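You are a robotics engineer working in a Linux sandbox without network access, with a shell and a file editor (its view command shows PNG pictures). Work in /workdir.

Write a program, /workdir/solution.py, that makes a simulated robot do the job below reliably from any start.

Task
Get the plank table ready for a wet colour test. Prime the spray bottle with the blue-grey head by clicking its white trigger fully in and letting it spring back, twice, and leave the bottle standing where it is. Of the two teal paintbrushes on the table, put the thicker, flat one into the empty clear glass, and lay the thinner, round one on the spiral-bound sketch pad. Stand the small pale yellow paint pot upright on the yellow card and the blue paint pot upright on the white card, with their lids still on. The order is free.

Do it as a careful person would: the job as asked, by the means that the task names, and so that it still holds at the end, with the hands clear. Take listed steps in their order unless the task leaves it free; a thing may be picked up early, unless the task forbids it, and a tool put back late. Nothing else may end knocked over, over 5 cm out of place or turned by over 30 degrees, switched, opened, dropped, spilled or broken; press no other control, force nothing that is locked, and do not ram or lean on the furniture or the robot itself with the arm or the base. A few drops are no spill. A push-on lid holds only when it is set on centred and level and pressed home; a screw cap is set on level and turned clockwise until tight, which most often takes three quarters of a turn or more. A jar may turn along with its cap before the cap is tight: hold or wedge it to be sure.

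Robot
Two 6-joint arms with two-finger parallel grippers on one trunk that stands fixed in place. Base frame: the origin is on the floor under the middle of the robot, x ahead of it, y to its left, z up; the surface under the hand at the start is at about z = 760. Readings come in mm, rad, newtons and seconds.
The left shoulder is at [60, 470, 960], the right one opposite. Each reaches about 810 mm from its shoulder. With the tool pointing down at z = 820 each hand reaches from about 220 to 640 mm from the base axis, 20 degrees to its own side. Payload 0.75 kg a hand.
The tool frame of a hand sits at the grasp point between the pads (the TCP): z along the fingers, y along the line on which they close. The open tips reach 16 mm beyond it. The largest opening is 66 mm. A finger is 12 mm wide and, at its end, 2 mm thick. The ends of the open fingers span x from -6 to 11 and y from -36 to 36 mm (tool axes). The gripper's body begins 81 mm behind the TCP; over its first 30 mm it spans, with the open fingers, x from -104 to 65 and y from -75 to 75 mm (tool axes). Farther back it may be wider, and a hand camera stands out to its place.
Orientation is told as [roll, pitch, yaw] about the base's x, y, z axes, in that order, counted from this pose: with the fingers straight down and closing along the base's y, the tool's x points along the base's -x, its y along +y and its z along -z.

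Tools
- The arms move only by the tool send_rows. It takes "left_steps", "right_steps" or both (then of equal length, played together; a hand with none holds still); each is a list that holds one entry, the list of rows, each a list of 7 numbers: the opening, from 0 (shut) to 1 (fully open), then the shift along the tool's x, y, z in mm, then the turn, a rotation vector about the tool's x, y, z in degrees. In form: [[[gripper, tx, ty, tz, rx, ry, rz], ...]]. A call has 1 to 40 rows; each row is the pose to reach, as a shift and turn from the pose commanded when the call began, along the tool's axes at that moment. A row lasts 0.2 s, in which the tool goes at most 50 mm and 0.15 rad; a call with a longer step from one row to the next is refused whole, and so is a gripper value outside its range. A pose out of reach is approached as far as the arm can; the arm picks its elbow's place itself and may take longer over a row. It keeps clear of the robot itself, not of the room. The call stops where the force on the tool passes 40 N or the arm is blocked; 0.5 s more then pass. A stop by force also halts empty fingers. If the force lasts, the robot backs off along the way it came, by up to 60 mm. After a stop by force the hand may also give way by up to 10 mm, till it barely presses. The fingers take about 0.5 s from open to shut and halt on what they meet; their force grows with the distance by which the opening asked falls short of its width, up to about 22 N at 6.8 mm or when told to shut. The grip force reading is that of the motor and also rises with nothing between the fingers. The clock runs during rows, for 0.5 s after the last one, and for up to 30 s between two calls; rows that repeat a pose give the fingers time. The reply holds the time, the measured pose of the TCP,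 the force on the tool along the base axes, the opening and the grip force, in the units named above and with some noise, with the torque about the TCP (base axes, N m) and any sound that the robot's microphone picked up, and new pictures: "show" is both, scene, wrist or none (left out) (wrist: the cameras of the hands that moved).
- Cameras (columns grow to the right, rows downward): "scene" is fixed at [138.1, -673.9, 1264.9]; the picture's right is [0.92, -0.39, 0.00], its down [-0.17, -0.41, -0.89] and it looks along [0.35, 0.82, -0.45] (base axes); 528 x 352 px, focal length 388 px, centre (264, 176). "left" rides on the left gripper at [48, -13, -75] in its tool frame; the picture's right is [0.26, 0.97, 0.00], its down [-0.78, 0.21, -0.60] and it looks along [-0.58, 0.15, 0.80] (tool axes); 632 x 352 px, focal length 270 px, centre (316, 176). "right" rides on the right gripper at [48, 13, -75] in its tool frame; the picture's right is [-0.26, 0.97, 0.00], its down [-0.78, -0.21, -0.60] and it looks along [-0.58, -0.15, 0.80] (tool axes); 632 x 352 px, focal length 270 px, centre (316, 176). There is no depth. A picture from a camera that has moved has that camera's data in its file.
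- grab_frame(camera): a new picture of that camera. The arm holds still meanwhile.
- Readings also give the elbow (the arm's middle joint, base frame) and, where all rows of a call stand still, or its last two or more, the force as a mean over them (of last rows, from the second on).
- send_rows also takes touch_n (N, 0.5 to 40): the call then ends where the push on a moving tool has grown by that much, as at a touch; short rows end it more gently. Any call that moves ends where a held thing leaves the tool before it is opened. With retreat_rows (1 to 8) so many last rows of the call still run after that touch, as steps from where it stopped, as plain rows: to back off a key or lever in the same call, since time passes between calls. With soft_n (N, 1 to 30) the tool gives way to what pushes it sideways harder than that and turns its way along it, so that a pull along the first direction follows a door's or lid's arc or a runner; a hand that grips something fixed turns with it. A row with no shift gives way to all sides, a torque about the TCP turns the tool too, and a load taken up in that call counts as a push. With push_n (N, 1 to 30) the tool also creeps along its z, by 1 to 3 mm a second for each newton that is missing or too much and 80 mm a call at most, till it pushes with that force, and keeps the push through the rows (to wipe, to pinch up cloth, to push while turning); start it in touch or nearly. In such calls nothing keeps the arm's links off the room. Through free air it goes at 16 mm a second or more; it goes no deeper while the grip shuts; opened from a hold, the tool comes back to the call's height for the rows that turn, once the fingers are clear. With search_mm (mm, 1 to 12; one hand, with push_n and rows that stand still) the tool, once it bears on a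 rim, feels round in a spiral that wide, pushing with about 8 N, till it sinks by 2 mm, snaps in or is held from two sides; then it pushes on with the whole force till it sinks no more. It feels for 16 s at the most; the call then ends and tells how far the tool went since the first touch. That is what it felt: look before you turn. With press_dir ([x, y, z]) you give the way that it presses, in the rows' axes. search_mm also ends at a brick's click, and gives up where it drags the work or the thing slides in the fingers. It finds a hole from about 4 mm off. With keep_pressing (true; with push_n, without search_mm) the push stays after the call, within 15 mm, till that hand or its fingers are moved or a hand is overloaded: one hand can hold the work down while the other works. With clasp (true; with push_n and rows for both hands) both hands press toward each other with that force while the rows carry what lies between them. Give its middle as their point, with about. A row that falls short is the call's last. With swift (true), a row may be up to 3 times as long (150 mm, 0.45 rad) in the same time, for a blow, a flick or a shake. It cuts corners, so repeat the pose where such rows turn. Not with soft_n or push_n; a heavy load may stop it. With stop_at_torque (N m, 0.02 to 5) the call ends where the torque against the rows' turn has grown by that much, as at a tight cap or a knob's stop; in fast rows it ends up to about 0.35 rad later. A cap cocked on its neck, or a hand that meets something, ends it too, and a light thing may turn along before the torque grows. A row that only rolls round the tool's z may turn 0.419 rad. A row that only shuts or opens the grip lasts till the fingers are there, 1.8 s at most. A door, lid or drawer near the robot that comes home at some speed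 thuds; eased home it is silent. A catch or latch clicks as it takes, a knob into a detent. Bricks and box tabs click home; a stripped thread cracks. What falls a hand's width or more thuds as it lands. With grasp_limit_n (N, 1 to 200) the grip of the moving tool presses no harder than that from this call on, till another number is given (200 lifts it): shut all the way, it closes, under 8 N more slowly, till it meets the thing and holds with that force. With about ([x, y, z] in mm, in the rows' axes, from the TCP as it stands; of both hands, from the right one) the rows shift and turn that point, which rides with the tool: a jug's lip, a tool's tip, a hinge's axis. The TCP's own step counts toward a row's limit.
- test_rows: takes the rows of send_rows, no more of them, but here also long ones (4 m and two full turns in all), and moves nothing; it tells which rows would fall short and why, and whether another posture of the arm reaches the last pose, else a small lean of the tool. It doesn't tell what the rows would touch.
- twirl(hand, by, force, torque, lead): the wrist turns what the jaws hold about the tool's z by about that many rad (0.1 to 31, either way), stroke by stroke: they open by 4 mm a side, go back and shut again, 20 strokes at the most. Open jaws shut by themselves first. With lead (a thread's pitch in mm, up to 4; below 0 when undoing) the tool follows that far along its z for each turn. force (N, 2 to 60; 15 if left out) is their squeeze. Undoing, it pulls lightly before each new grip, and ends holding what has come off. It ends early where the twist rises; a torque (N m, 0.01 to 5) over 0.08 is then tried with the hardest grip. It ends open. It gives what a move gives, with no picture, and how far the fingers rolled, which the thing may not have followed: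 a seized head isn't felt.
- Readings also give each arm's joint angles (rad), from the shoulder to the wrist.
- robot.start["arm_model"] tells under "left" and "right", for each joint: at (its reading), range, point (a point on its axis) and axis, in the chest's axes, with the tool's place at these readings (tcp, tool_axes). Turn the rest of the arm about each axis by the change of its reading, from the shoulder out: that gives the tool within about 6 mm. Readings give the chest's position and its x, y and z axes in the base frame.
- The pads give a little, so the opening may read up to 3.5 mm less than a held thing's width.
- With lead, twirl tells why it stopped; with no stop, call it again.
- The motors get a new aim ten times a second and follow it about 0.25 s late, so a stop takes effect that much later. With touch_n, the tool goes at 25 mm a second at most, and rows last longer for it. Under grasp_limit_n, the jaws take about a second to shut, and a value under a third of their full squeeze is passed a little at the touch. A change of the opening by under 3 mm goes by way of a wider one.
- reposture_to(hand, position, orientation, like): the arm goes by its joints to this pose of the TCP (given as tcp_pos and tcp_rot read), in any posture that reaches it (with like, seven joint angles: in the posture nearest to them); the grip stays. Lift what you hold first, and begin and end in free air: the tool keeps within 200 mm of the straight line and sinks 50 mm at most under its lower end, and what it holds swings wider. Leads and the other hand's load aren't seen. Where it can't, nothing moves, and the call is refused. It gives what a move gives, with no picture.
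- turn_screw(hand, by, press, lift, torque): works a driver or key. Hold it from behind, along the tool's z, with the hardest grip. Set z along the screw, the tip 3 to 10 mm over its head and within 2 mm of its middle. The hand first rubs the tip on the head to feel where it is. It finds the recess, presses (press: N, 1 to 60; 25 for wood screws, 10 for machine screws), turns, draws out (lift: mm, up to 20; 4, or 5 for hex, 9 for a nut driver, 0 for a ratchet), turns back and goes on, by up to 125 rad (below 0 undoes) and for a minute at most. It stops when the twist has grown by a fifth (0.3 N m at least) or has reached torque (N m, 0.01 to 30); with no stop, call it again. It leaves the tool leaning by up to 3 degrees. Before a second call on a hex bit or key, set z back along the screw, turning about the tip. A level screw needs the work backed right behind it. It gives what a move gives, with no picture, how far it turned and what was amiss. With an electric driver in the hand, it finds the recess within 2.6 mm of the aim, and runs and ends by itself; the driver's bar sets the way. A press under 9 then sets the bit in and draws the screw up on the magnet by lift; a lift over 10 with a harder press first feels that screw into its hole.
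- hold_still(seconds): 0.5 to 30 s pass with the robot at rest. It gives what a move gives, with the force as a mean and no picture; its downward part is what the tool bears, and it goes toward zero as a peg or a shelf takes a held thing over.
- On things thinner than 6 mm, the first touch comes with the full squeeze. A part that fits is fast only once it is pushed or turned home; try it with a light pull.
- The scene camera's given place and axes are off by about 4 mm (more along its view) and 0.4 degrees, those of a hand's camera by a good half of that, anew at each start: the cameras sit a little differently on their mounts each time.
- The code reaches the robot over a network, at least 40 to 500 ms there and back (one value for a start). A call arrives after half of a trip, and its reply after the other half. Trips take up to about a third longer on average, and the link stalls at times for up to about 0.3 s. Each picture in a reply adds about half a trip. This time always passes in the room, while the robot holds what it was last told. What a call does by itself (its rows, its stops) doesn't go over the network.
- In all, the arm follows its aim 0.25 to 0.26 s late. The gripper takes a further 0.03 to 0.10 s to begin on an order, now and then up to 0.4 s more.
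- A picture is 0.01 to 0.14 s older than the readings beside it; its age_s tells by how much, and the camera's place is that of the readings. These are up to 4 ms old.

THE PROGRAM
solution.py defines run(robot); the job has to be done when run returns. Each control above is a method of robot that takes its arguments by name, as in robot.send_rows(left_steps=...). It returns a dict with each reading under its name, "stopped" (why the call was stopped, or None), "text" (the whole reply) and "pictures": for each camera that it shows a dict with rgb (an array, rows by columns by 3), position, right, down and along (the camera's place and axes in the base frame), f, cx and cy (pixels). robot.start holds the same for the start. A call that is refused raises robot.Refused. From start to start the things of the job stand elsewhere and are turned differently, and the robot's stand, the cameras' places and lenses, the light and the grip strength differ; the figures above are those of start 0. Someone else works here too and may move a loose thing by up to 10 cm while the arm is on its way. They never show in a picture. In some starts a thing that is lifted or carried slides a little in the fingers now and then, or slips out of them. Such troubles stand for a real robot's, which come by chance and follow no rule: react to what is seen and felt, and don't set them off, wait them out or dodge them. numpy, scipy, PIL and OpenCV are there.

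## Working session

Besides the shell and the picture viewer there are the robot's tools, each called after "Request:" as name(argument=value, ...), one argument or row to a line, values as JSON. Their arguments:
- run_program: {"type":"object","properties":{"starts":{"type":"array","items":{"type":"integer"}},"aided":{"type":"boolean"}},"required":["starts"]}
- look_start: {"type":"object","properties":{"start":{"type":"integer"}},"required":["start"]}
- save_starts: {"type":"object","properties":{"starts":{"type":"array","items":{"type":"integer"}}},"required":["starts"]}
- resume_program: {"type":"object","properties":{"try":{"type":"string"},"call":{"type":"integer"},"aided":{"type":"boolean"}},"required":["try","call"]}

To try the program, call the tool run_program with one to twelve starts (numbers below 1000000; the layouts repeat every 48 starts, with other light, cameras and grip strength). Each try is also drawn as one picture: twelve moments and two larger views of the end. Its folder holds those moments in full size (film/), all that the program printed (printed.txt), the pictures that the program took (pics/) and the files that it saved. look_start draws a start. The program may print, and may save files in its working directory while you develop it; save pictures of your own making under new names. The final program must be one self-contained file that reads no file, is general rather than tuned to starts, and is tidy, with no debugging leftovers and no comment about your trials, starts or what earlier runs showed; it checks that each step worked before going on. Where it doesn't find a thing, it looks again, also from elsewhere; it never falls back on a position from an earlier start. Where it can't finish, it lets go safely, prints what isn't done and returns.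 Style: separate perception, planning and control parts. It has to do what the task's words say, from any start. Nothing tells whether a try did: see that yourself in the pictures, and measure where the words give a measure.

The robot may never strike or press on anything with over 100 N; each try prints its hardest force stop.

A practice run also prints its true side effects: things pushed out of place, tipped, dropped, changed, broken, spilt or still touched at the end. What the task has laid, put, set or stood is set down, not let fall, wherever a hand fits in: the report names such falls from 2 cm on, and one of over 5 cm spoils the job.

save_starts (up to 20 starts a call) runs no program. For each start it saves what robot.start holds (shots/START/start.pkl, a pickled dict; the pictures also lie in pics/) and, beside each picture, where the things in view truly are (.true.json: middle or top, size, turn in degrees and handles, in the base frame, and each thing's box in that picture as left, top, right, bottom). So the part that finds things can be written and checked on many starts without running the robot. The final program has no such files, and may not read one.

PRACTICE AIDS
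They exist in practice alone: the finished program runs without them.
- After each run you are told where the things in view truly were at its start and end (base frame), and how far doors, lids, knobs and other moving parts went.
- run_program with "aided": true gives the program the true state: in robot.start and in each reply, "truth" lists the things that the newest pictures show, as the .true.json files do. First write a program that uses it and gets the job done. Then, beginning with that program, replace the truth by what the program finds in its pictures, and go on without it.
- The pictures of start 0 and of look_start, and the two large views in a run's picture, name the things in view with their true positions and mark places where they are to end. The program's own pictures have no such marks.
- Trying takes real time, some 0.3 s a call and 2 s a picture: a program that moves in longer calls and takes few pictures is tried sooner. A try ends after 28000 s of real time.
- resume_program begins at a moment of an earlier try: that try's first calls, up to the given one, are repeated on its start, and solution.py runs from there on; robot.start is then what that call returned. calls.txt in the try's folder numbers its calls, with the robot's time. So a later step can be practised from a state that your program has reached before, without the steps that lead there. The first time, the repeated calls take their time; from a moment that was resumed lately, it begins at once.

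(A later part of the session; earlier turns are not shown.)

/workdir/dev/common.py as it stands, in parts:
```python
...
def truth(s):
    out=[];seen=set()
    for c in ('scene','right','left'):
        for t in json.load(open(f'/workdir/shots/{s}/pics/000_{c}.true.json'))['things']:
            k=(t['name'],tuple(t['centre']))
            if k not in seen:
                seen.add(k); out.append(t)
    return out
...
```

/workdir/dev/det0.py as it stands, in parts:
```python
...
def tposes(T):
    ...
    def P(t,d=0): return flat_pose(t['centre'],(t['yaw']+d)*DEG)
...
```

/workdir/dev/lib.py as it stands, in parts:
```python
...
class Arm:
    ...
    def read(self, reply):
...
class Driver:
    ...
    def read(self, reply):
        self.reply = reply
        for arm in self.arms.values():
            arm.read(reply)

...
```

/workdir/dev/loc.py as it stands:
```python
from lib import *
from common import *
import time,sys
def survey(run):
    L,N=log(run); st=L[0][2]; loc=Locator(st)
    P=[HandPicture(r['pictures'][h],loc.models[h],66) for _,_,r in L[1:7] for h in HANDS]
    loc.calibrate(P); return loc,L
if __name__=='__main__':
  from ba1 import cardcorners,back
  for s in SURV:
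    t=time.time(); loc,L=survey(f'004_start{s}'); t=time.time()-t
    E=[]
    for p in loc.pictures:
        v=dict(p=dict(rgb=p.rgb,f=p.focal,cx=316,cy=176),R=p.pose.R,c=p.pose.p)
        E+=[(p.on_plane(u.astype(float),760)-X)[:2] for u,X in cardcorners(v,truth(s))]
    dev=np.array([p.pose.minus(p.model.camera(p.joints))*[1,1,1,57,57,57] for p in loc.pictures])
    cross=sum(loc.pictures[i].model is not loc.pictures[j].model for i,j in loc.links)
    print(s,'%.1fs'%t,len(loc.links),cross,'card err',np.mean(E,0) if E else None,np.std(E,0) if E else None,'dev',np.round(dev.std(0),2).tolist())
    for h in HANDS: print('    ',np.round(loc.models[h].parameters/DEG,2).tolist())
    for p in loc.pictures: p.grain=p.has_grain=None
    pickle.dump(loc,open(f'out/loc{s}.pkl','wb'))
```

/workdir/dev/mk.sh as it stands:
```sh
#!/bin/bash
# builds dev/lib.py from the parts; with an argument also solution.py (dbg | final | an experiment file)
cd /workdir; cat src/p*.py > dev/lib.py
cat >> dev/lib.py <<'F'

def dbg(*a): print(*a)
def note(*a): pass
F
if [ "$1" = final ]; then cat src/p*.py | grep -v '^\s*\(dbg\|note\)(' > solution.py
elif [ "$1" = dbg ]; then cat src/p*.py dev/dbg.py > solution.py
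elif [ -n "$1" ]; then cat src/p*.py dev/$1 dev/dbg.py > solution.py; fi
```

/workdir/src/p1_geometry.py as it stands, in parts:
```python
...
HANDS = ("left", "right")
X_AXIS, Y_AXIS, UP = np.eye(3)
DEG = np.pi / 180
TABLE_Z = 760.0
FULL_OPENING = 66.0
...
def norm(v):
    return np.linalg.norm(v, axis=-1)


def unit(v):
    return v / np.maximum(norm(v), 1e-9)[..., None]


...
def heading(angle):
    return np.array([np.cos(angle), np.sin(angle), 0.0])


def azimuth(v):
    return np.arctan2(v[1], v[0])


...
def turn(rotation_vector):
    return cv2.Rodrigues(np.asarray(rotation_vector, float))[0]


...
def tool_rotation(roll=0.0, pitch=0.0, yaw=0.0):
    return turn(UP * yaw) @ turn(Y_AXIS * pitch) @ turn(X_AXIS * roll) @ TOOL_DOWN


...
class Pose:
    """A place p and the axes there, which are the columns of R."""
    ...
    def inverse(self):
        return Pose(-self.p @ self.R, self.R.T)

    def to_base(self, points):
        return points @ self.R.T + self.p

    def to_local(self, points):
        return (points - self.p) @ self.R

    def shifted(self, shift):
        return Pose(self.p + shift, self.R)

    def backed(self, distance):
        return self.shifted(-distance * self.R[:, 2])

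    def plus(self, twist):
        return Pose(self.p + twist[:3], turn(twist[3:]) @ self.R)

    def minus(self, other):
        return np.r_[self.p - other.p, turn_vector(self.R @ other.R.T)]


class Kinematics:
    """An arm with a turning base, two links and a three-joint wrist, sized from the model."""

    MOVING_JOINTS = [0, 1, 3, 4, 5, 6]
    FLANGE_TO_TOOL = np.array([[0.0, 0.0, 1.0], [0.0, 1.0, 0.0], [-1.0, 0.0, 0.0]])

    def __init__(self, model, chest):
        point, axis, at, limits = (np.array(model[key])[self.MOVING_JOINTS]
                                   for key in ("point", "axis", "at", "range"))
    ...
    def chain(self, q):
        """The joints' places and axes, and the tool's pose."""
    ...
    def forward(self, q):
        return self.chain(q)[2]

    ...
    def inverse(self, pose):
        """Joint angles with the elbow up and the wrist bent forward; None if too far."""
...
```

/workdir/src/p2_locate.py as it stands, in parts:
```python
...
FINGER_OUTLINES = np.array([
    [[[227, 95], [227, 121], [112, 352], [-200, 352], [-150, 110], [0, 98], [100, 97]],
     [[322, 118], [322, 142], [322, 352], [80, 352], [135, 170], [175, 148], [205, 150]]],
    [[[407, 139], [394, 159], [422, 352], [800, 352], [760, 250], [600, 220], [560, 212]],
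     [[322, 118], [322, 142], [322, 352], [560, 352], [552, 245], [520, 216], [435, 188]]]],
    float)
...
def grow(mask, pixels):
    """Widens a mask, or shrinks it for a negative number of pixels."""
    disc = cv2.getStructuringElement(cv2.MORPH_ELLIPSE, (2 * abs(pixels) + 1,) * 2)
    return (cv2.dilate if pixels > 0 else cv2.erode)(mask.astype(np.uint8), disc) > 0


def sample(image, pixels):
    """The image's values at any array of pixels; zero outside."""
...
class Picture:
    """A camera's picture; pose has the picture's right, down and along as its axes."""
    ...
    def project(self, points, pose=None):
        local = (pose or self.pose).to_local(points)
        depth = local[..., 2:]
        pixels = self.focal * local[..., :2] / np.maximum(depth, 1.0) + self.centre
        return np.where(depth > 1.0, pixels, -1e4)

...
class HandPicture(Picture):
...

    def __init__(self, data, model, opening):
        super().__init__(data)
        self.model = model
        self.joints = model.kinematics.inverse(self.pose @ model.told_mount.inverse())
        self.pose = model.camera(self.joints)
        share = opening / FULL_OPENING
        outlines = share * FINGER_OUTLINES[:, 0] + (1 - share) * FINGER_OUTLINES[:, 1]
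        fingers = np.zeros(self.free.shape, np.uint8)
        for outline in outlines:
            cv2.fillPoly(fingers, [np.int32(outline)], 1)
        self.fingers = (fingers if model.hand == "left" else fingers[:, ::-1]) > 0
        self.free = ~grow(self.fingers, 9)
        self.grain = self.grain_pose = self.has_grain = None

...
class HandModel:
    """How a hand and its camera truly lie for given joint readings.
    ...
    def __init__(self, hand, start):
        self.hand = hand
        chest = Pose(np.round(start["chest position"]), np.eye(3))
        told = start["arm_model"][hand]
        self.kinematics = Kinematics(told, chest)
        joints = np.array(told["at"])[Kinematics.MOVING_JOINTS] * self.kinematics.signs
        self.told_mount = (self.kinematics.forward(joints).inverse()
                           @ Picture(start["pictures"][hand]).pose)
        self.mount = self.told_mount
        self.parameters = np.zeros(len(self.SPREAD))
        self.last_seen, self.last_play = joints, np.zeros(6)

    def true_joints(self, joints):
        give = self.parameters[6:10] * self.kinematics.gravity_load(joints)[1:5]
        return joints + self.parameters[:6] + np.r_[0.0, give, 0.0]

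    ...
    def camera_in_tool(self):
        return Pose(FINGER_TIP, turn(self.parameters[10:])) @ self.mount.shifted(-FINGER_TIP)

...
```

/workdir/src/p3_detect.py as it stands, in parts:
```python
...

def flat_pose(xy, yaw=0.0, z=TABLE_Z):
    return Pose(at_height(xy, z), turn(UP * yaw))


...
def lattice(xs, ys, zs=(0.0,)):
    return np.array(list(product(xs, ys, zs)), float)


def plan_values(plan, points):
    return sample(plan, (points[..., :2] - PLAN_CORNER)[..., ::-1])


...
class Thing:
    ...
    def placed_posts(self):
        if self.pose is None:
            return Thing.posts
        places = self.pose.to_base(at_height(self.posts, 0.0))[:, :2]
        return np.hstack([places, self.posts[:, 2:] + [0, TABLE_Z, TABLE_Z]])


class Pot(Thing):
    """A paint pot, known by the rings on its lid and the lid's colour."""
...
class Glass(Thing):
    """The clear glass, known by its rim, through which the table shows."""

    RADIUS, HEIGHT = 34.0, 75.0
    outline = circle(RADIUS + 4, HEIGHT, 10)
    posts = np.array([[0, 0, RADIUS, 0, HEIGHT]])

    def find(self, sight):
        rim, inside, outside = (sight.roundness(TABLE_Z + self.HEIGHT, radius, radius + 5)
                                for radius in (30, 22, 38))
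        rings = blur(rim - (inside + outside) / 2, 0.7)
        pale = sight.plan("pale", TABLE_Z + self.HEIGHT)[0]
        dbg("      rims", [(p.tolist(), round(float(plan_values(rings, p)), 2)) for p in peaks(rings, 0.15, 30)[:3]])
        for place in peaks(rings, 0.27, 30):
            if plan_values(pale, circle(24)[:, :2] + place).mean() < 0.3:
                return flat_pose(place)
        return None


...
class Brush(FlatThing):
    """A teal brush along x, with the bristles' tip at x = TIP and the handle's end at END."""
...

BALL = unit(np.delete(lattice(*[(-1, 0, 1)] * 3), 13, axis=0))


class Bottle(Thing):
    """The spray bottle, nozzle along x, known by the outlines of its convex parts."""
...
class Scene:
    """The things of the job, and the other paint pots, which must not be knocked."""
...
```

View /workdir/dev/out/a.png

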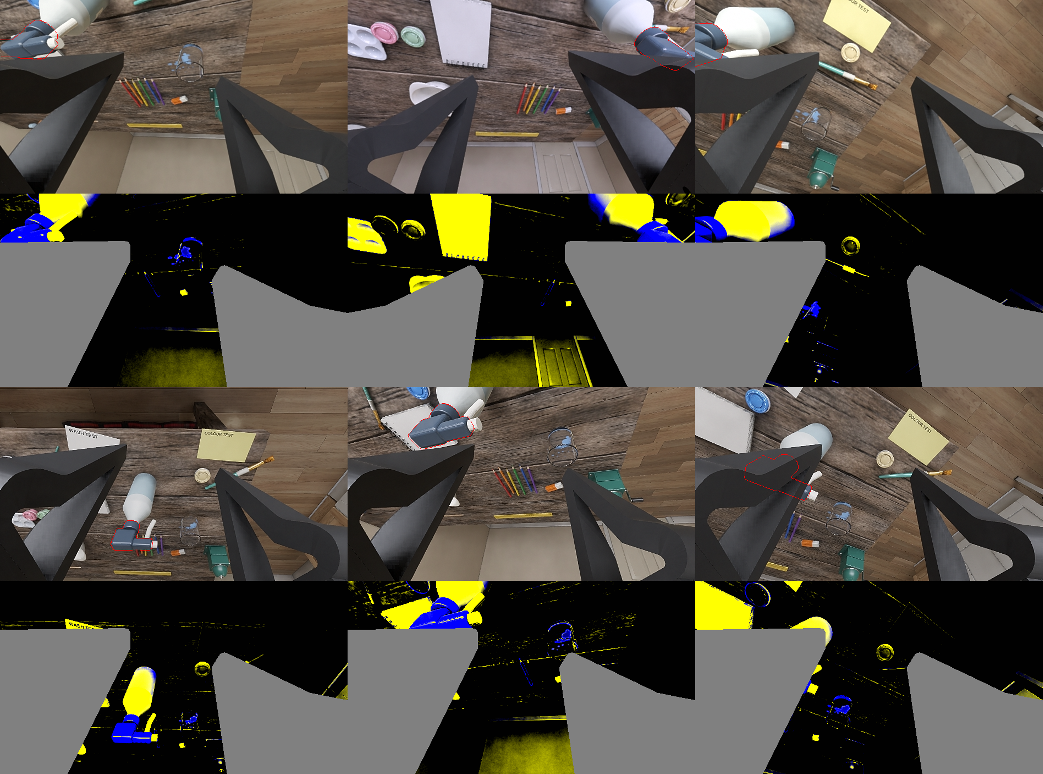

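```bash
cd /workdir; cat > src/p4_plan.py <<'E'


# ======================================================================================
# Planning
# ======================================================================================

# The hand as balls (x, y, z, radius) in the tool frame; a finger's y counts from its face.
FINGER_BALLS = np.array([[2.5, 1.5, 11, 5], [3, 3, 0, 8], [3, 5, -17, 13], [4, 9, -39, 20],
                         [4, 13, -63, 27]])
BODY_BALLS = np.array([[0, -48, -105, 33], [0, -16, -105, 33], [0, 16, -105, 33],
                       [0, 48, -105, 33], [50, 0, -84, 27], [-84, 0, -126, 38],
                       [-45, 0, -140, 28], [0, 0, -150, 42], [0, 0, -200, 48]], float)
NO_BALLS = np.zeros((0, 4))
# The bench that carries the arms.
BENCH_EDGE, BENCH_TOP = 235.0, 845.0


def gaps_to_posts(points, posts):
    """How far each point lies outside the nearest post; below zero inside."""
    beside = norm(points[..., None, :2] - posts[:, :2]) - posts[:, 2]
    above = np.maximum(points[..., None, 2] - posts[:, 4], posts[:, 3] - points[..., None, 2])
    gaps = (np.hypot(np.maximum(beside, 0), np.maximum(above, 0))
            + np.minimum(np.maximum(beside, above), 0))
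    return gaps.min(axis=-1, initial=np.inf)


class Planner:
    """Finds joint angles and paths for one arm; all poses and angles are true ones."""

    JOINT_MARGIN = np.array([0.15, 0.1, 0.1, 0.2, 0.1, 0.17])
    LEAST_WRIST_BEND = 0.3
    MOST_STRETCH = 0.982
    # Ways round an obstacle: how far the arm rises, and how far it folds in.
    DETOURS = sorted(product((0, 0.04, 0.09, 0.16, 0.26, 0.4, 0.6), (0, 0.15, 0.35)), key=sum)

    def __init__(self, model):
        self.model = model
        self.kinematics = model.kinematics

    def joints(self, pose):
        """Joint angles for a pose that the arm can hold with ease, else None."""
        arm = self.kinematics
        stretch = norm(pose.backed(arm.hand).p - arm.shoulder) / (arm.upper + arm.fore)
        q = arm.inverse(pose) if stretch < self.MOST_STRETCH else None
        return q if q is not None and q[4] > self.LEAST_WRIST_BEND and self.in_range(q) else None

    def in_range(self, q):
        return np.all((q > self.kinematics.low + self.JOINT_MARGIN)
                      & (q < self.kinematics.high - self.JOINT_MARGIN))

    def strain(self, q):
        """The cost of a stretched arm, or of a straight or far twisted wrist."""
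        bend = q[2] - self.kinematics.upper_lean
        return (3 * max(0, 0.75 - bend) + 4 * max(0, 0.7 - q[4]) + max(0, abs(q[3]) - 1.7)
                + 0.3 * max(0, abs(q[5]) - 1.6))

    def balls(self, q, opening, load):
        """Centres and radii of the balls of fingers, load, hand and forearm, in this order."""
        points, _, tool = self.kinematics.chain(q)
        finger = FINGER_BALLS + [0, opening / 2, 0, 0]
        balls = np.vstack([finger, finger * [1, -1, 1, 1], load, BODY_BALLS])
        forearm = points[2] + np.arange(6)[:, None] / 5 * (points[3] - points[2])
        return np.vstack([tool.to_base(balls[:, :3]), forearm]), np.r_[balls[:, 3], [36.0] * 6]

    def as_posts(self, q, opening, load):
        centres, radii = self.balls(q, opening, load)
        return np.column_stack([centres[:, :2], radii, centres[:, 2] - radii, centres[:, 2] + radii])

    def clearance(self, q, posts, opening=FULL_OPENING, load=NO_BALLS, working=False):
        """The least gap of arm, hand and load to the posts, the table and the bench.

        While working, the fingers and the load may come down to the table.
        """
        centres, radii = self.balls(q, opening, load)
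        over_table = centres[:, 2] - TABLE_Z
        if working:
            over_table[:2 * len(FINGER_BALLS) + len(load)] = np.inf
        over_bench = np.hypot(np.maximum(centres[:, 0] - BENCH_EDGE, 0),
                              np.maximum(centres[:, 2] - BENCH_TOP, 0))
        return (np.min([over_table, over_bench, gaps_to_posts(centres, posts)], 0) - radii).min()

    def working_cost(self, poses, posts, opening, load=NO_BALLS):
        """The cost of a short straight move through the poses, infinite if it is not safe."""
        joints = [self.joints(pose) for pose in poses]
        if any(q is None for q in joints) or np.ptp(joints, axis=0).max() > 1.0:
            return np.inf
        gap = min(self.clearance(q, posts, opening, load, working=True) for q in joints)
        return np.inf if gap < 5 else max(0, 28 - gap) / 8 + max(map(self.strain, joints))

    def line(self, start, *poses):
        """Joint angles along straight moves of the tool through the poses, else None."""
        path, here = [start], self.kinematics.forward(start)
        for pose in poses:
            twist = pose.minus(here)
            steps = int(max(norm(twist[:3]) / 8, norm(twist[3:]) / 0.06)) + 1
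            for share in np.linspace(0, 1, steps + 1)[1:]:
                q = self.kinematics.inverse(here.plus(share * twist))
                if q is None or np.abs(q - path[-1]).max() > 0.5:
                    return None
                path.append(q)
            here = pose
        return np.array(path)

    def route(self, start, goal, posts, opening=FULL_OPENING, load=NO_BALLS):
        """A sweep of the joints with the least detour that keeps clear, else None."""
        def gap(q):
            return self.clearance(q, posts, opening, load)

        shares = np.linspace(0, 1, 41)
        ends = np.minimum(gap(start) + 120 * shares, gap(goal) + 120 * (1 - shares)) - 4
        wanted = np.minimum(ends, 20.0 if len(load) else 35.0)
        best, best_margin = None, -10.0
        for rise, fold in self.DETOURS:
            ramp = 0.0 if rise == fold == 0 else 0.1
            across = np.clip((shares - ramp) / (1 - 2 * ramp), 0, 1)
            aside = np.minimum(1, 5 * np.minimum(shares, 1 - shares))
            path = (start + np.outer(across, goal - start)
                    + np.outer(aside, [0, -rise - fold, 1.3 * fold, 0, 0, 0]))
            path[:, 4] += aside * (rise - 0.3 * fold) * np.cos(path[:, 3])
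            path[1:-1, 4] = np.clip(path[1:-1, 4], self.LEAST_WRIST_BEND, 2.0)
            gaps = np.array([gap(q) for q in path])
            margin = (gaps - wanted).min()
            if margin > best_margin and np.all(gaps > np.minimum(wanted, 3)):
                best, best_margin = path, margin
            if margin >= 0:
                break
        return best

    def view(self, start, points, posts, screens, earlier, opening, load):
        """The cost and joint angles of the best view of some points.

        The arm keeps clear of the posts, the screens must not hide the points, and the view
        should differ from those at the earlier camera places.
        """
        mount, centre = self.model.camera_in_tool(), points.mean(axis=0)
        free = self.model.free_pixels(opening, load).astype(np.float32)
        outward = azimuth(centre - self.kinematics.shoulder)
        leans = [(0, 0), *product((20, 40, 60), (-60, -30, 0, 30, 60))]
        options = []
        for (tilt, side), spin in product(leans, range(-135, 181, 45)):
            R = tool_rotation(0, -tilt * DEG, outward + side * DEG) @ turn(UP * (side + spin) * DEG)
            for aim, distance in product((0.0, -0.45), (190, 250, 330, 430)):
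                ray = R @ mount.R @ unit(np.array([0, aim, 1.0]))
                tool = Pose(centre - distance * ray - R @ mount.p, R)
                q = self.joints(tool) if ray[2] < -0.4 else None
                if q is None:
                    continue
                camera = tool @ mount
                lines = points + np.linspace(0.04, 0.8, 14)[:, None, None] * (camera.p - points)
                shown = (sample(free, self.model.lens.project(points, camera))
                         * (gaps_to_posts(lines, screens).min(axis=0) > 4))
                sameness = max([0, *(unit(centre - place) @ ray - 0.85 for place in earlier)])
                options.append((8 * (1 - shown.mean()) + distance / 200 + 2 * (1 + ray[2])
                                + 15 * sameness + 0.3 * norm(q - start) + self.strain(q) / 2, q))
        for cost, q in sorted(options, key=lambda option: option[0]):
            if self.clearance(q, posts, opening, load) > 45:
                return cost, q
        return np.inf, None


def tool_at(point, rotation, depth):
    """The tool's pose that has a point between the pads, that far beyond the TCP."""
    return Pose(point - rotation @ [2.5, 0.0, depth], rotation)


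@dataclass
class Goal:
    """Where a carried thing is to end, and the shift to where it waits before that."""
    cost: float
    pose: Pose
    waiting: np.ndarray


class Placing:
    """The ways to grip a thing and to put it in its place; grips are in the thing's frame."""

    HOVER = 32.0 * UP
    APPROACH = 70.0
    opening = FULL_OPENING
    width = 0.0

    def __init__(self, thing, target):
        self.thing, self.target = thing, target

    def grips(self):
        """Pairs of a cost and a pose of the tool."""
        raise NotImplementedError

    def goals(self):
        raise NotImplementedError

    def best_goal(self, planner, start, held, posts, limit=np.inf):
        """The cost and the best goal for the thing held at this pose in the tool frame."""
        load, grip = self.thing.balls(held), held.inverse()
        best = limit, None
        for goal in sorted(self.goals(), key=lambda goal: goal.cost):
            tool = goal.pose @ grip
            q = planner.joints(tool) if goal.cost < best[0] else None
            if q is None:
                continue
            cost = goal.cost + 0.3 * norm(q - start)
            if cost < best[0]:
                cost += planner.working_cost(
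                    [tool.shifted(goal.waiting), tool, tool.backed(self.APPROACH)], posts,
                    self.opening, load)
                best = min(best, (cost, goal), key=lambda option: option[0])
        return best if best[1] else (np.inf, None)

    def best_grip(self, planner, start, pick_posts, put_posts):
        """The cost and the best grip from which a goal can be reached too."""
        options = []
        for cost, grip in self.grips():
            tool = self.thing.pose @ grip
            cost += planner.working_cost([tool.backed(self.APPROACH), tool,
                                          tool.shifted(self.HOVER)], pick_posts, self.opening)
            if cost < np.inf:
                q = planner.joints(tool)
                options.append((cost + 0.1 * norm(q - start), q, grip))
        best = np.inf, None
        for cost, q, grip in sorted(options, key=lambda option: option[0]):
            if cost < best[0]:
                cost += self.best_goal(planner, q, grip.inverse(), put_posts, best[0] - cost)[0]
                best = min(best, (cost, grip), key=lambda option: option[0])
        return best


class PotOnCard(Placing):
    width = 2 * Pot.RADIUS

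    def grips(self):
        return [(abs(tilt) / 20, tool_at(13.5 * UP, tool_rotation(0, tilt * DEG, yaw * DEG), 6))
                for tilt, yaw in product((0, -12, 12, -24, 24, -36), range(0, 360, 15))]

    def goals(self):
        return [Goal(abs(x) / 15, self.target.pose @ flat_pose([x, 0], yaw * DEG, 0.0), self.HOVER)
                for x, yaw in product((0, -15, 15, -30, 30), range(0, 360, 15))]

    def holds(self):
        offset = self.target.pose.to_local(self.thing.pose.p)[:2]
        return np.all(np.abs(offset) < self.target.half - Pot.RADIUS)


class BrushPlacing(Placing):
    opening = 36.0
    # Places along the brush for the fingers, each with its cost.
    spots = ()

    @property
    def width(self):
        return 1.85 * self.thing.height

    def grips(self):
        height = self.thing.height
        return [(cost + abs(tilt) / 40 + abs(roll) / 8,
                 tool_at(np.array([x, 0, height]),
                         turn(X_AXIS * roll * DEG) @ tool_rotation(0, tilt * DEG, yaw),
                         15.5 - 0.8 * height - abs(tilt) / 20))
                for (x, cost), tilt, roll, yaw in product(
                    self.spots, (0, -15, 15, -30, 30, -40), (0, -12, 12, -22, 22), (0, np.pi))]


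class BrushOnPad(BrushPlacing):
    """The brush is longer than the page. It is laid aslant, where it misses the spiral."""

    spots = ((-45, 0.0), (-60, 0.2), (-25, 0.5), (-75, 0.8))

    def goals(self):
        middle = np.array([(Brush.TIP + Brush.END) / 2, 0, self.thing.height])
        goals = []
        for slant, sign, end, roll, shift in product((44, 58, 74, 90), (1, -1), (0, 180),
                                                     (0, -15, 15, -28, 28), (0, -12, 12)):
            R = turn(UP * (sign * slant + end) * DEG) @ turn(X_AXIS * roll * DEG)
            place = np.array([0, shift, self.target.height + self.thing.height])
            goals.append(Goal((slant - 44) / 30 + abs(roll) / 15 + abs(shift) / 10,
                              self.target.pose @ Pose(place - R @ middle, R), self.HOVER))
        return goals

    def holds(self):
        inner = self.thing.pose.to_base(lattice((-70, -15), [0]))
        return np.all(np.abs(self.target.pose.to_local(inner)[:, :2]) < self.target.half)


class BrushInGlass(BrushPlacing):
    """The brush is stood on its bristles, leaning a little, before it is let go."""

    spots = ((-16, 0.0), (-4, 0.4))

    def goals(self):
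        tip = np.array([Brush.TIP, 0, self.thing.height])
        depth = Glass.HEIGHT - Glass.FLOOR
        goals = []
        for (lean, roll, cost), way in product(
                ((18, 0, 0.0), (8, 0, 0.4), (27, 0, 0.6), (10, np.pi, 1.2)), range(0, 360, 15)):
            R = turn(UP * way * DEG) @ turn(Y_AXIS * (lean - 90) * DEG) @ turn(X_AXIS * roll)
            aside = heading(way * DEG) * depth * np.tan(lean * DEG) / 2
            place = self.target.pose.p + Glass.FLOOR * UP - aside
            goals.append(Goal(cost, Pose(place - R @ tip, R), aside + (depth + 22) * UP))
        return goals


class Priming:
    """The fingers come in from the side, one behind the collar and one before the trigger."""

    APPROACH = 60.0

    def __init__(self, bottle):
        self.bottle = bottle

    def best_grip(self, planner, start, posts):
        point = np.array([(Bottle.COLLAR_BACK + Bottle.TRIGGER_FRONT) / 2 + 0.5, 0,
                          Bottle.TRIGGER_HEIGHT])
        options = []
        for way, slant, tilt in product((0, 180), (0, -10, 10), (8, 14)):
            rotation = (turn(Y_AXIS * -8 * DEG) @ tool_rotation(0, (tilt - 90) * DEG,
                                                                (way + slant + 90) * DEG)
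                        @ turn(UP * np.pi))
            grip = tool_at(point, rotation, 10)
            tool = self.bottle.pose @ grip
            cost = planner.working_cost([tool.backed(self.APPROACH), tool], posts, FULL_OPENING)
            if cost < np.inf:
                options.append((cost + abs(slant) / 4 + tilt / 6
                                + 0.2 * norm(planner.joints(tool) - start), grip))
        return min(options, key=lambda option: option[0], default=(np.inf, None))
E
python3 - <<'E'
s=open('src/p2_locate.py').read()
a=s.index("    def __init__(self, data, model, opening):"); b=s.index("        self.grain = self.grain_pose")
s=s[:a]+'''    def __init__(self, data, model, opening, load):
        super().__init__(data)
        self.model = model
        self.joints = model.kinematics.inverse(self.pose @ model.told_mount.inverse())
        self.pose = model.camera(self.joints)
        self.free = model.free_pixels(opening, load)
'''+s[b:]
s=s.replace('''        self.told_mount = (self.kinematics.forward(joints).inverse()
                           @ Picture(start["pictures"][hand]).pose)
''','''        self.lens = Picture(start["pictures"][hand])
        self.told_mount = self.kinematics.forward(joints).inverse() @ self.lens.pose
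''')
s=s.replace('''    def true_joints(self, joints):''','''    def free_pixels(self, opening, load):
        """The part of the picture that the fingers and the load (balls) leave free."""
        share = opening / FULL_OPENING
        hidden = np.zeros(self.lens.free.shape, np.uint8)
        for outline in share * FINGER_OUTLINES[:, 0] + (1 - share) * FINGER_OUTLINES[:, 1]:
            cv2.fillPoly(hidden, [np.int32(outline)], 1)
        hidden = hidden if self.hand == "left" else hidden[:, ::-1].copy()
        for *centre, radius in load:
            pixels = self.lens.project(centre + radius * BALL, self.mount)
            if np.abs(pixels).max() < 3000:
                cv2.fillConvexPoly(hidden, cv2.convexHull(np.int32(pixels)), 1)
        return ~grow(hidden, 9)

    def true_joints(self, joints):''')
open('src/p2_locate.py','w').write(s)

s=open('src/p3_detect.py').read()
a=s.index("def flat_pose"); b=s.index("def plan_values")
geo=s[a:b]; s=s[:a]+s[b:]
s=s.replace("BALL = unit(np.delete(lattice(*[(-1, 0, 1)] * 3), 13, axis=0))\n\n\n","")
s=s.replace('''        return np.hstack([places, self.posts[:, 2:] + [0, TABLE_Z, TABLE_Z]])
''','''        return np.hstack([places, self.posts[:, 2:] + [0, self.pose.p[2], self.pose.p[2]]])

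    def balls(self, pose):
        """Balls (x, y, z, radius) that fill its room at a pose."""
        centres = np.column_stack([self.posts[:, :2], self.posts[:, 3:].mean(axis=1)])
        return np.column_stack([pose.to_base(centres), self.posts[:, 2]])
''')
s=s.replace("    RADIUS, HEIGHT = 34.0, 75.0\n","    RADIUS, HEIGHT, FLOOR = 34.0, 75.0, 8.0\n")
open('src/p3_detect.py','w').write(s)
s=open('src/p1_geometry.py').read()
s=s.replace("class Kinematics:",geo+"BALL = unit(np.delete(lattice(*[(-1, 0, 1)] * 3), 13, axis=0))\n\n\nclass Kinematics:")
open('src/p1_geometry.py','w').write(s)
E
sed -i 's/last\[h+._opening.\])/last[h+"_opening"],lib.NO_BALLS)/' dev/common.py; sed -i 's/models\[h\],66)/models[h],66,NO_BALLS)/' dev/loc.py
dev/mk.sh; cd dev; cat > plan0.py <<'E'
from det0 import *
def setup(s):
    T=tposes(truth(s)); sc=Scene()
    for t in sc.things: t.pose=T.get(t.name)
    st=load(s); return sc,{h:Planner(HandModel(h,st)) for h in HANDS}
def posts(sc,*ex): return np.vstack([t.placed_posts() for t in sc.things if t not in ex])
def desc(P): 
    z=P.R[:,2]; return 't%d/a%d'%(np.arccos(-z[2])/DEG,azimuth(z)/DEG)
if __name__=='__main__':
  for s in range(40):
    sc,PL=setup(s); t0=time.time(); out=[]
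    if any(t.pose is None for t in sc.things): print(s,'missing',[t.name for t in sc.things if t.pose is None]); continue
    q0={h:PL[h].joints(Pose(np.array([300,sg*480,1040.]),tool_rotation())) for h,sg in zip(HANDS,(1,-1))}
    c,g,h=min(((*Priming(sc.bottle).best_grip(PL[h],q0[h],posts(sc,sc.bottle)),h) for h in HANDS),key=lambda o:o[0]); out.append('B %s %.1f'%(h[0],c))
    for m in (PotOnCard(sc.yellow_pot,sc.yellow_card),PotOnCard(sc.blue_pot,sc.white_card),BrushOnPad(sc.round_brush,sc.pad),BrushInGlass(sc.flat_brush,sc.glass)):
        pp=posts(sc,m.thing); tp=posts(sc,m.thing,m.target)
        c,g,h=min(((*m.best_grip(PL[h],q0[h],pp,tp),h) for h in HANDS),key=lambda o:o[0])
        if g is None: out.append('NONE'); continue
        pl=PL[h]; tool=m.thing.pose@g; q=pl.joints(tool.shifted(m.HOVER)); _,goal=m.best_goal(pl,q,g.inverse(),tp)
        q2=pl.joints((goal.pose@g).shifted(goal.waiting)); r=pl.route(q,q2,pp,m.width,m.thing.balls(g.inverse()))
        top=max(pl.kinematics.forward(x).p[2] for x in r) if r is not None else -1
        out.append('%s %.1f %s>%s z%d'%(h[0],c,desc(tool),desc(goal.pose@g),top))
        m.thing.pose=goal.pose
    print(s,'%.0fs'%(time.time()-t0),' | '.join(out))
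E
python3 plan0.py
```

```text
0 2s B l 4.1 | l 0.4 t0/a0>t0/a0 z831 | r 0.5 t0/a0>t0/a0 z811 | r 4.0 t29/a159>t33/a28 z893 | l 1.4 t0/a0>t72/a-90 z1171
1 1s B r 4.0 | l 2.2 t0/a0>t0/a0 z832 | r 0.3 t0/a0>t0/a0 z811 | r 1.5 t14/a150>t14/a42 z837 | l 1.0 t0/a0>t72/a-90 z1010
2 1s B l 4.1 | l 0.2 t0/a0>t0/a0 z811 | r 1.0 t11/a29>t12/a67 z896 | r 2.0 t29/a150>t29/a53 z858 | l 1.2 t0/a0>t72/a-59 z1001
3 1s B l 2.0 | l 0.3 t0/a0>t0/a0 z811 | r 0.9 t11/a29>t12/a32 z812 | r 1.4 t15/a143>t15/a46 z838 | l 1.1 t0/a0>t72/a-75 z998
4 1s B l 4.1 | l 0.2 t0/a0>t0/a0 z811 | r 1.0 t11/a29>t11/a36 z812 | r 3.1 t29/a150>t30/a51 z859 | l 1.1 t0/a0>t72/a-90 z997
5 2s B l 4.1 | l 0.2 t0/a0>t0/a0 z811 | r 0.5 t0/a0>t0/a0 z811 | r 2.4 t29/a150>t29/a42 z857 | l 0.8 t0/a0>t72/a-90 z998
6 1s B l 4.1 | l 0.2 t0/a0>t0/a0 z811 | r 1.5 t24/a75>t24/a85 z861 | r 2.9 t0/a0>t27/a34 z838 | l 1.3 t0/a0>t72/a-75 z999
7 1s B l 4.1 | l 0.2 t0/a0>t0/a0 z811 | r 0.5 t0/a0>t0/a0 z812 | r 2.4 t29/a170>t29/a22 z893 | l 1.6 t0/a0>t72/a-59 z1002
8 1s B l 4.1 | l 0.3 t0/a0>t0/a0 z811 | r 0.9 t11/a29>t11/a33 z812 | r 2.3 t29/a-15>t29/a52 z858 | l 1.9 t14/a-31>t87/a-90 z1026
9 1s B l 4.1 | l 0.3 t0/a0>t0/a0 z811 | r 1.5 t11/a29>t12/a84 z895 | r 1.1 t0/a0>t0/a0 z820 | l 1.1 t0/a0>t72/a-90 z995
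10 1s B l 2.1 | l 0.3 t0/a0>t0/a0 z812 | r 1.6 t24/a75>t24/a90 z812 | r 2.0 t30/a-37>t29/a45 z858 | l 1.4 t0/a0>t72/a-59 z1002
11 1s B l 2.0 | l 0.3 t0/a0>t0/a0 z811 | r 1.0 t11/a29>t11/a29 z812 | r 1.4 t15/a143>t15/a46 z838 | l 1.2 t0/a0>t72/a-59 z1001
12 1s B l 4.1 | l 0.2 t0/a0>t0/a0 z811 | r 0.5 t0/a0>t0/a0 z811 | r 2.4 t15/a93>t15/a45 z819 | l 0.7 t0/a0>t72/a-90 z1022
13 1s B l 4.1 | l 0.2 t0/a0>t0/a0 z811 | r 1.0 t11/a29>t11/a29 z812 | r 2.3 t14/a9>t21/a30 z819 | l 1.8 t14/a85>t57/a-90 z1029
14 1s B r 4.0 | l 0.3 t0/a0>t0/a0 z811 | r 0.3 t0/a0>t0/a0 z811 | r 0.4 t0/a0>t0/a0 z820 | l 1.3 t0/a0>t72/a-75 z990
15 1s B l 4.1 | l 0.2 t0/a0>t0/a0 z811 | r 0.5 t0/a0>t0/a0 z811 | r 2.4 t29/a-68>t30/a46 z897 | l 3.8 t19/a53>t57/a-76 z1033
16 1s B r 4.0 | l 0.3 t0/a0>t0/a0 z811 | r 0.4 t0/a0>t0/a0 z812 | r 0.9 t14/a76>t15/a44 z819 | l 2.0 t0/a0>t82/a-75 z1005
17 1s B l 4.1 | l 1.3 t11/a-90>t11/a-86 z810 | r 0.5 t0/a0>t0/a0 z811 | r 1.8 t30/a102>t30/a49 z836 | l 0.7 t0/a0>t72/a-59 z1036
18 1s B r 1.9 | l 0.3 t0/a0>t0/a0 z811 | r 0.7 t0/a0>t0/a0 z812 | r 2.2 t29/a170>t30/a55 z899 | l 0.9 t0/a0>t72/a-59 z1002
19 1s B l 4.1 | l 0.2 t0/a0>t0/a0 z811 | r 0.5 t0/a0>t0/a0 z811 | r 1.9 t29/a150>t29/a56 z859 | l 1.3 t0/a0>t72/a-75 z998
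20 1s B l 4.1 | l 0.3 t0/a0>t0/a0 z812 | r 0.5 t0/a0>t0/a0 z811 | r 1.8 t30/a106>t29/a52 z835 | l 0.7 t0/a0>t72/a-75 z1099
21 1s B l 4.1 | l 0.2 t0/a0>t0/a0 z811 | r 0.5 t0/a0>t0/a0 z811 | r 1.1 t15/a-36>t14/a-46 z818 | l 0.7 t0/a0>t72/a-75 z1025
22 1s B r 4.1 | l 0.3 t0/a0>t0/a0 z811 | r 0.7 t0/a0>t0/a0 z811 | r 2.0 t29/a98>t29/a35 z832 | l 0.7 t0/a0>t72/a-90 z1025
23 1s B l 4.1 | l 0.2 t0/a0>t0/a0 z811 | r 1.0 t11/a29>t11/a29 z812 | r 2.5 t0/a0>t27/a12 z837 | l 1.0 t0/a0>t72/a-90 z997
24 1s B r 4.0 | l 0.3 t0/a0>t0/a0 z811 | r 0.4 t0/a0>t0/a0 z832 | r 1.5 t14/a153>t14/a50 z818 | l 1.7 t0/a0>t82/a-75 z1005
25 1s B r 1.9 | l 0.3 t0/a0>t0/a0 z811 | r 0.7 t0/a0>t0/a0 z812 | r 1.6 t15/a149>t14/a43 z837 | l 4.6 t14/a-82>t87/a-45 z1104
26 1s B l 4.1 | l 0.2 t0/a0>t0/a0 z811 | r 0.5 t0/a0>t0/a0 z811 | r 1.1 t15/a-36>t14/a-46 z818 | l 0.7 t0/a0>t72/a-75 z1092
27 1s B l 4.1 | l 0.2 t0/a0>t0/a0 z811 | r 0.4 t0/a0>t0/a0 z811 | r 1.2 t0/a0>t0/a0 z820 | l 0.8 t0/a0>t72/a-59 z996
28 1s B l 2.0 | l 0.3 t0/a0>t0/a0 z811 | r 1.0 t11/a29>t11/a29 z812 | r 1.4 t15/a143>t15/a46 z838 | l 2.1 t14/a5>t87/a-75 z998
29 1s B l 4.1 | l 0.2 t0/a0>t0/a0 z811 | r 0.5 t0/a0>t0/a0 z811 | r 1.9 t29/a165>t29/a48 z856 | l 1.2 t0/a0>t72/a-59 z1002
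30 1s B l 4.1 | l 0.3 t0/a0>t0/a0 z811 | r 0.5 t0/a0>t0/a0 z811 | r 2.0 t29/a-30>t30/a41 z831 | l 1.1 t0/a0>t72/a-59 z1110
31 1s B l 4.1 | l 0.3 t0/a0>t0/a0 z811 | r 0.5 t0/a0>t0/a0 z811 | r 1.8 t15/a166>t14/a23 z865 | l 1.1 t0/a0>t72/a-75 z1000
32 1s B r 1.9 | l 0.3 t0/a0>t0/a0 z811 | r 0.7 t0/a0>t0/a0 z812 | r 2.6 t0/a0>t27/a41 z838 | l 1.2 t0/a0>t72/a-75 z1000
33 1s B l 4.1 | l 0.3 t0/a0>t0/a0 z811 | r 0.5 t0/a0>t0/a0 z811 | r 2.0 t29/a81>t29/a37 z833 | l 3.3 t11/a-84>t72/a-87 z997
34 2s B l 4.1 | l 0.2 t0/a0>t0/a0 z811 | r 0.4 t0/a0>t0/a0 z811 | r 2.7 t29/a-175>t30/a45 z855 | l 1.1 t0/a0>t72/a-59 z979
35 2s B l 4.1 | l 0.3 t0/a0>t0/a0 z811 | r 1.1 t11/a44>t11/a56 z861 | r 3.1 t0/a0>t27/a31 z838 | l 1.1 t14/a-169>t57/a29 z1000
36 1s B r 1.9 | l 0.5 t0/a0>t0/a0 z811 | r 0.7 t0/a0>t0/a0 z812 | r 1.2 t15/a-37>t14/a46 z819 | l 1.3 t0/a0>t72/a14 z1005
37 3s B l 4.1 | l 1.3 t11/a-105>t12/a-84 z810 | r 0.5 t0/a0>t0/a0 z811 | r 1.5 t14/a150>t14/a55 z837 | l 1.0 t0/a0>t72/a45 z993
38 2s B r 4.0 | l 2.5 t0/a0>t0/a0 z896 | r 0.3 t0/a0>t0/a0 z811 | r 0.7 t0/a0>t0/a0 z820 | l 1.1 t0/a0>t72/a-90 z994
39 2s B r 1.9 | l 0.8 t0/a0>t0/a0 z838 | r 0.7 t0/a0>t0/a0 z811 | r 2.3 t29/a167>t29/a43 z857 | l 2.0 t0/a0>t82/a-59 z1069
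```

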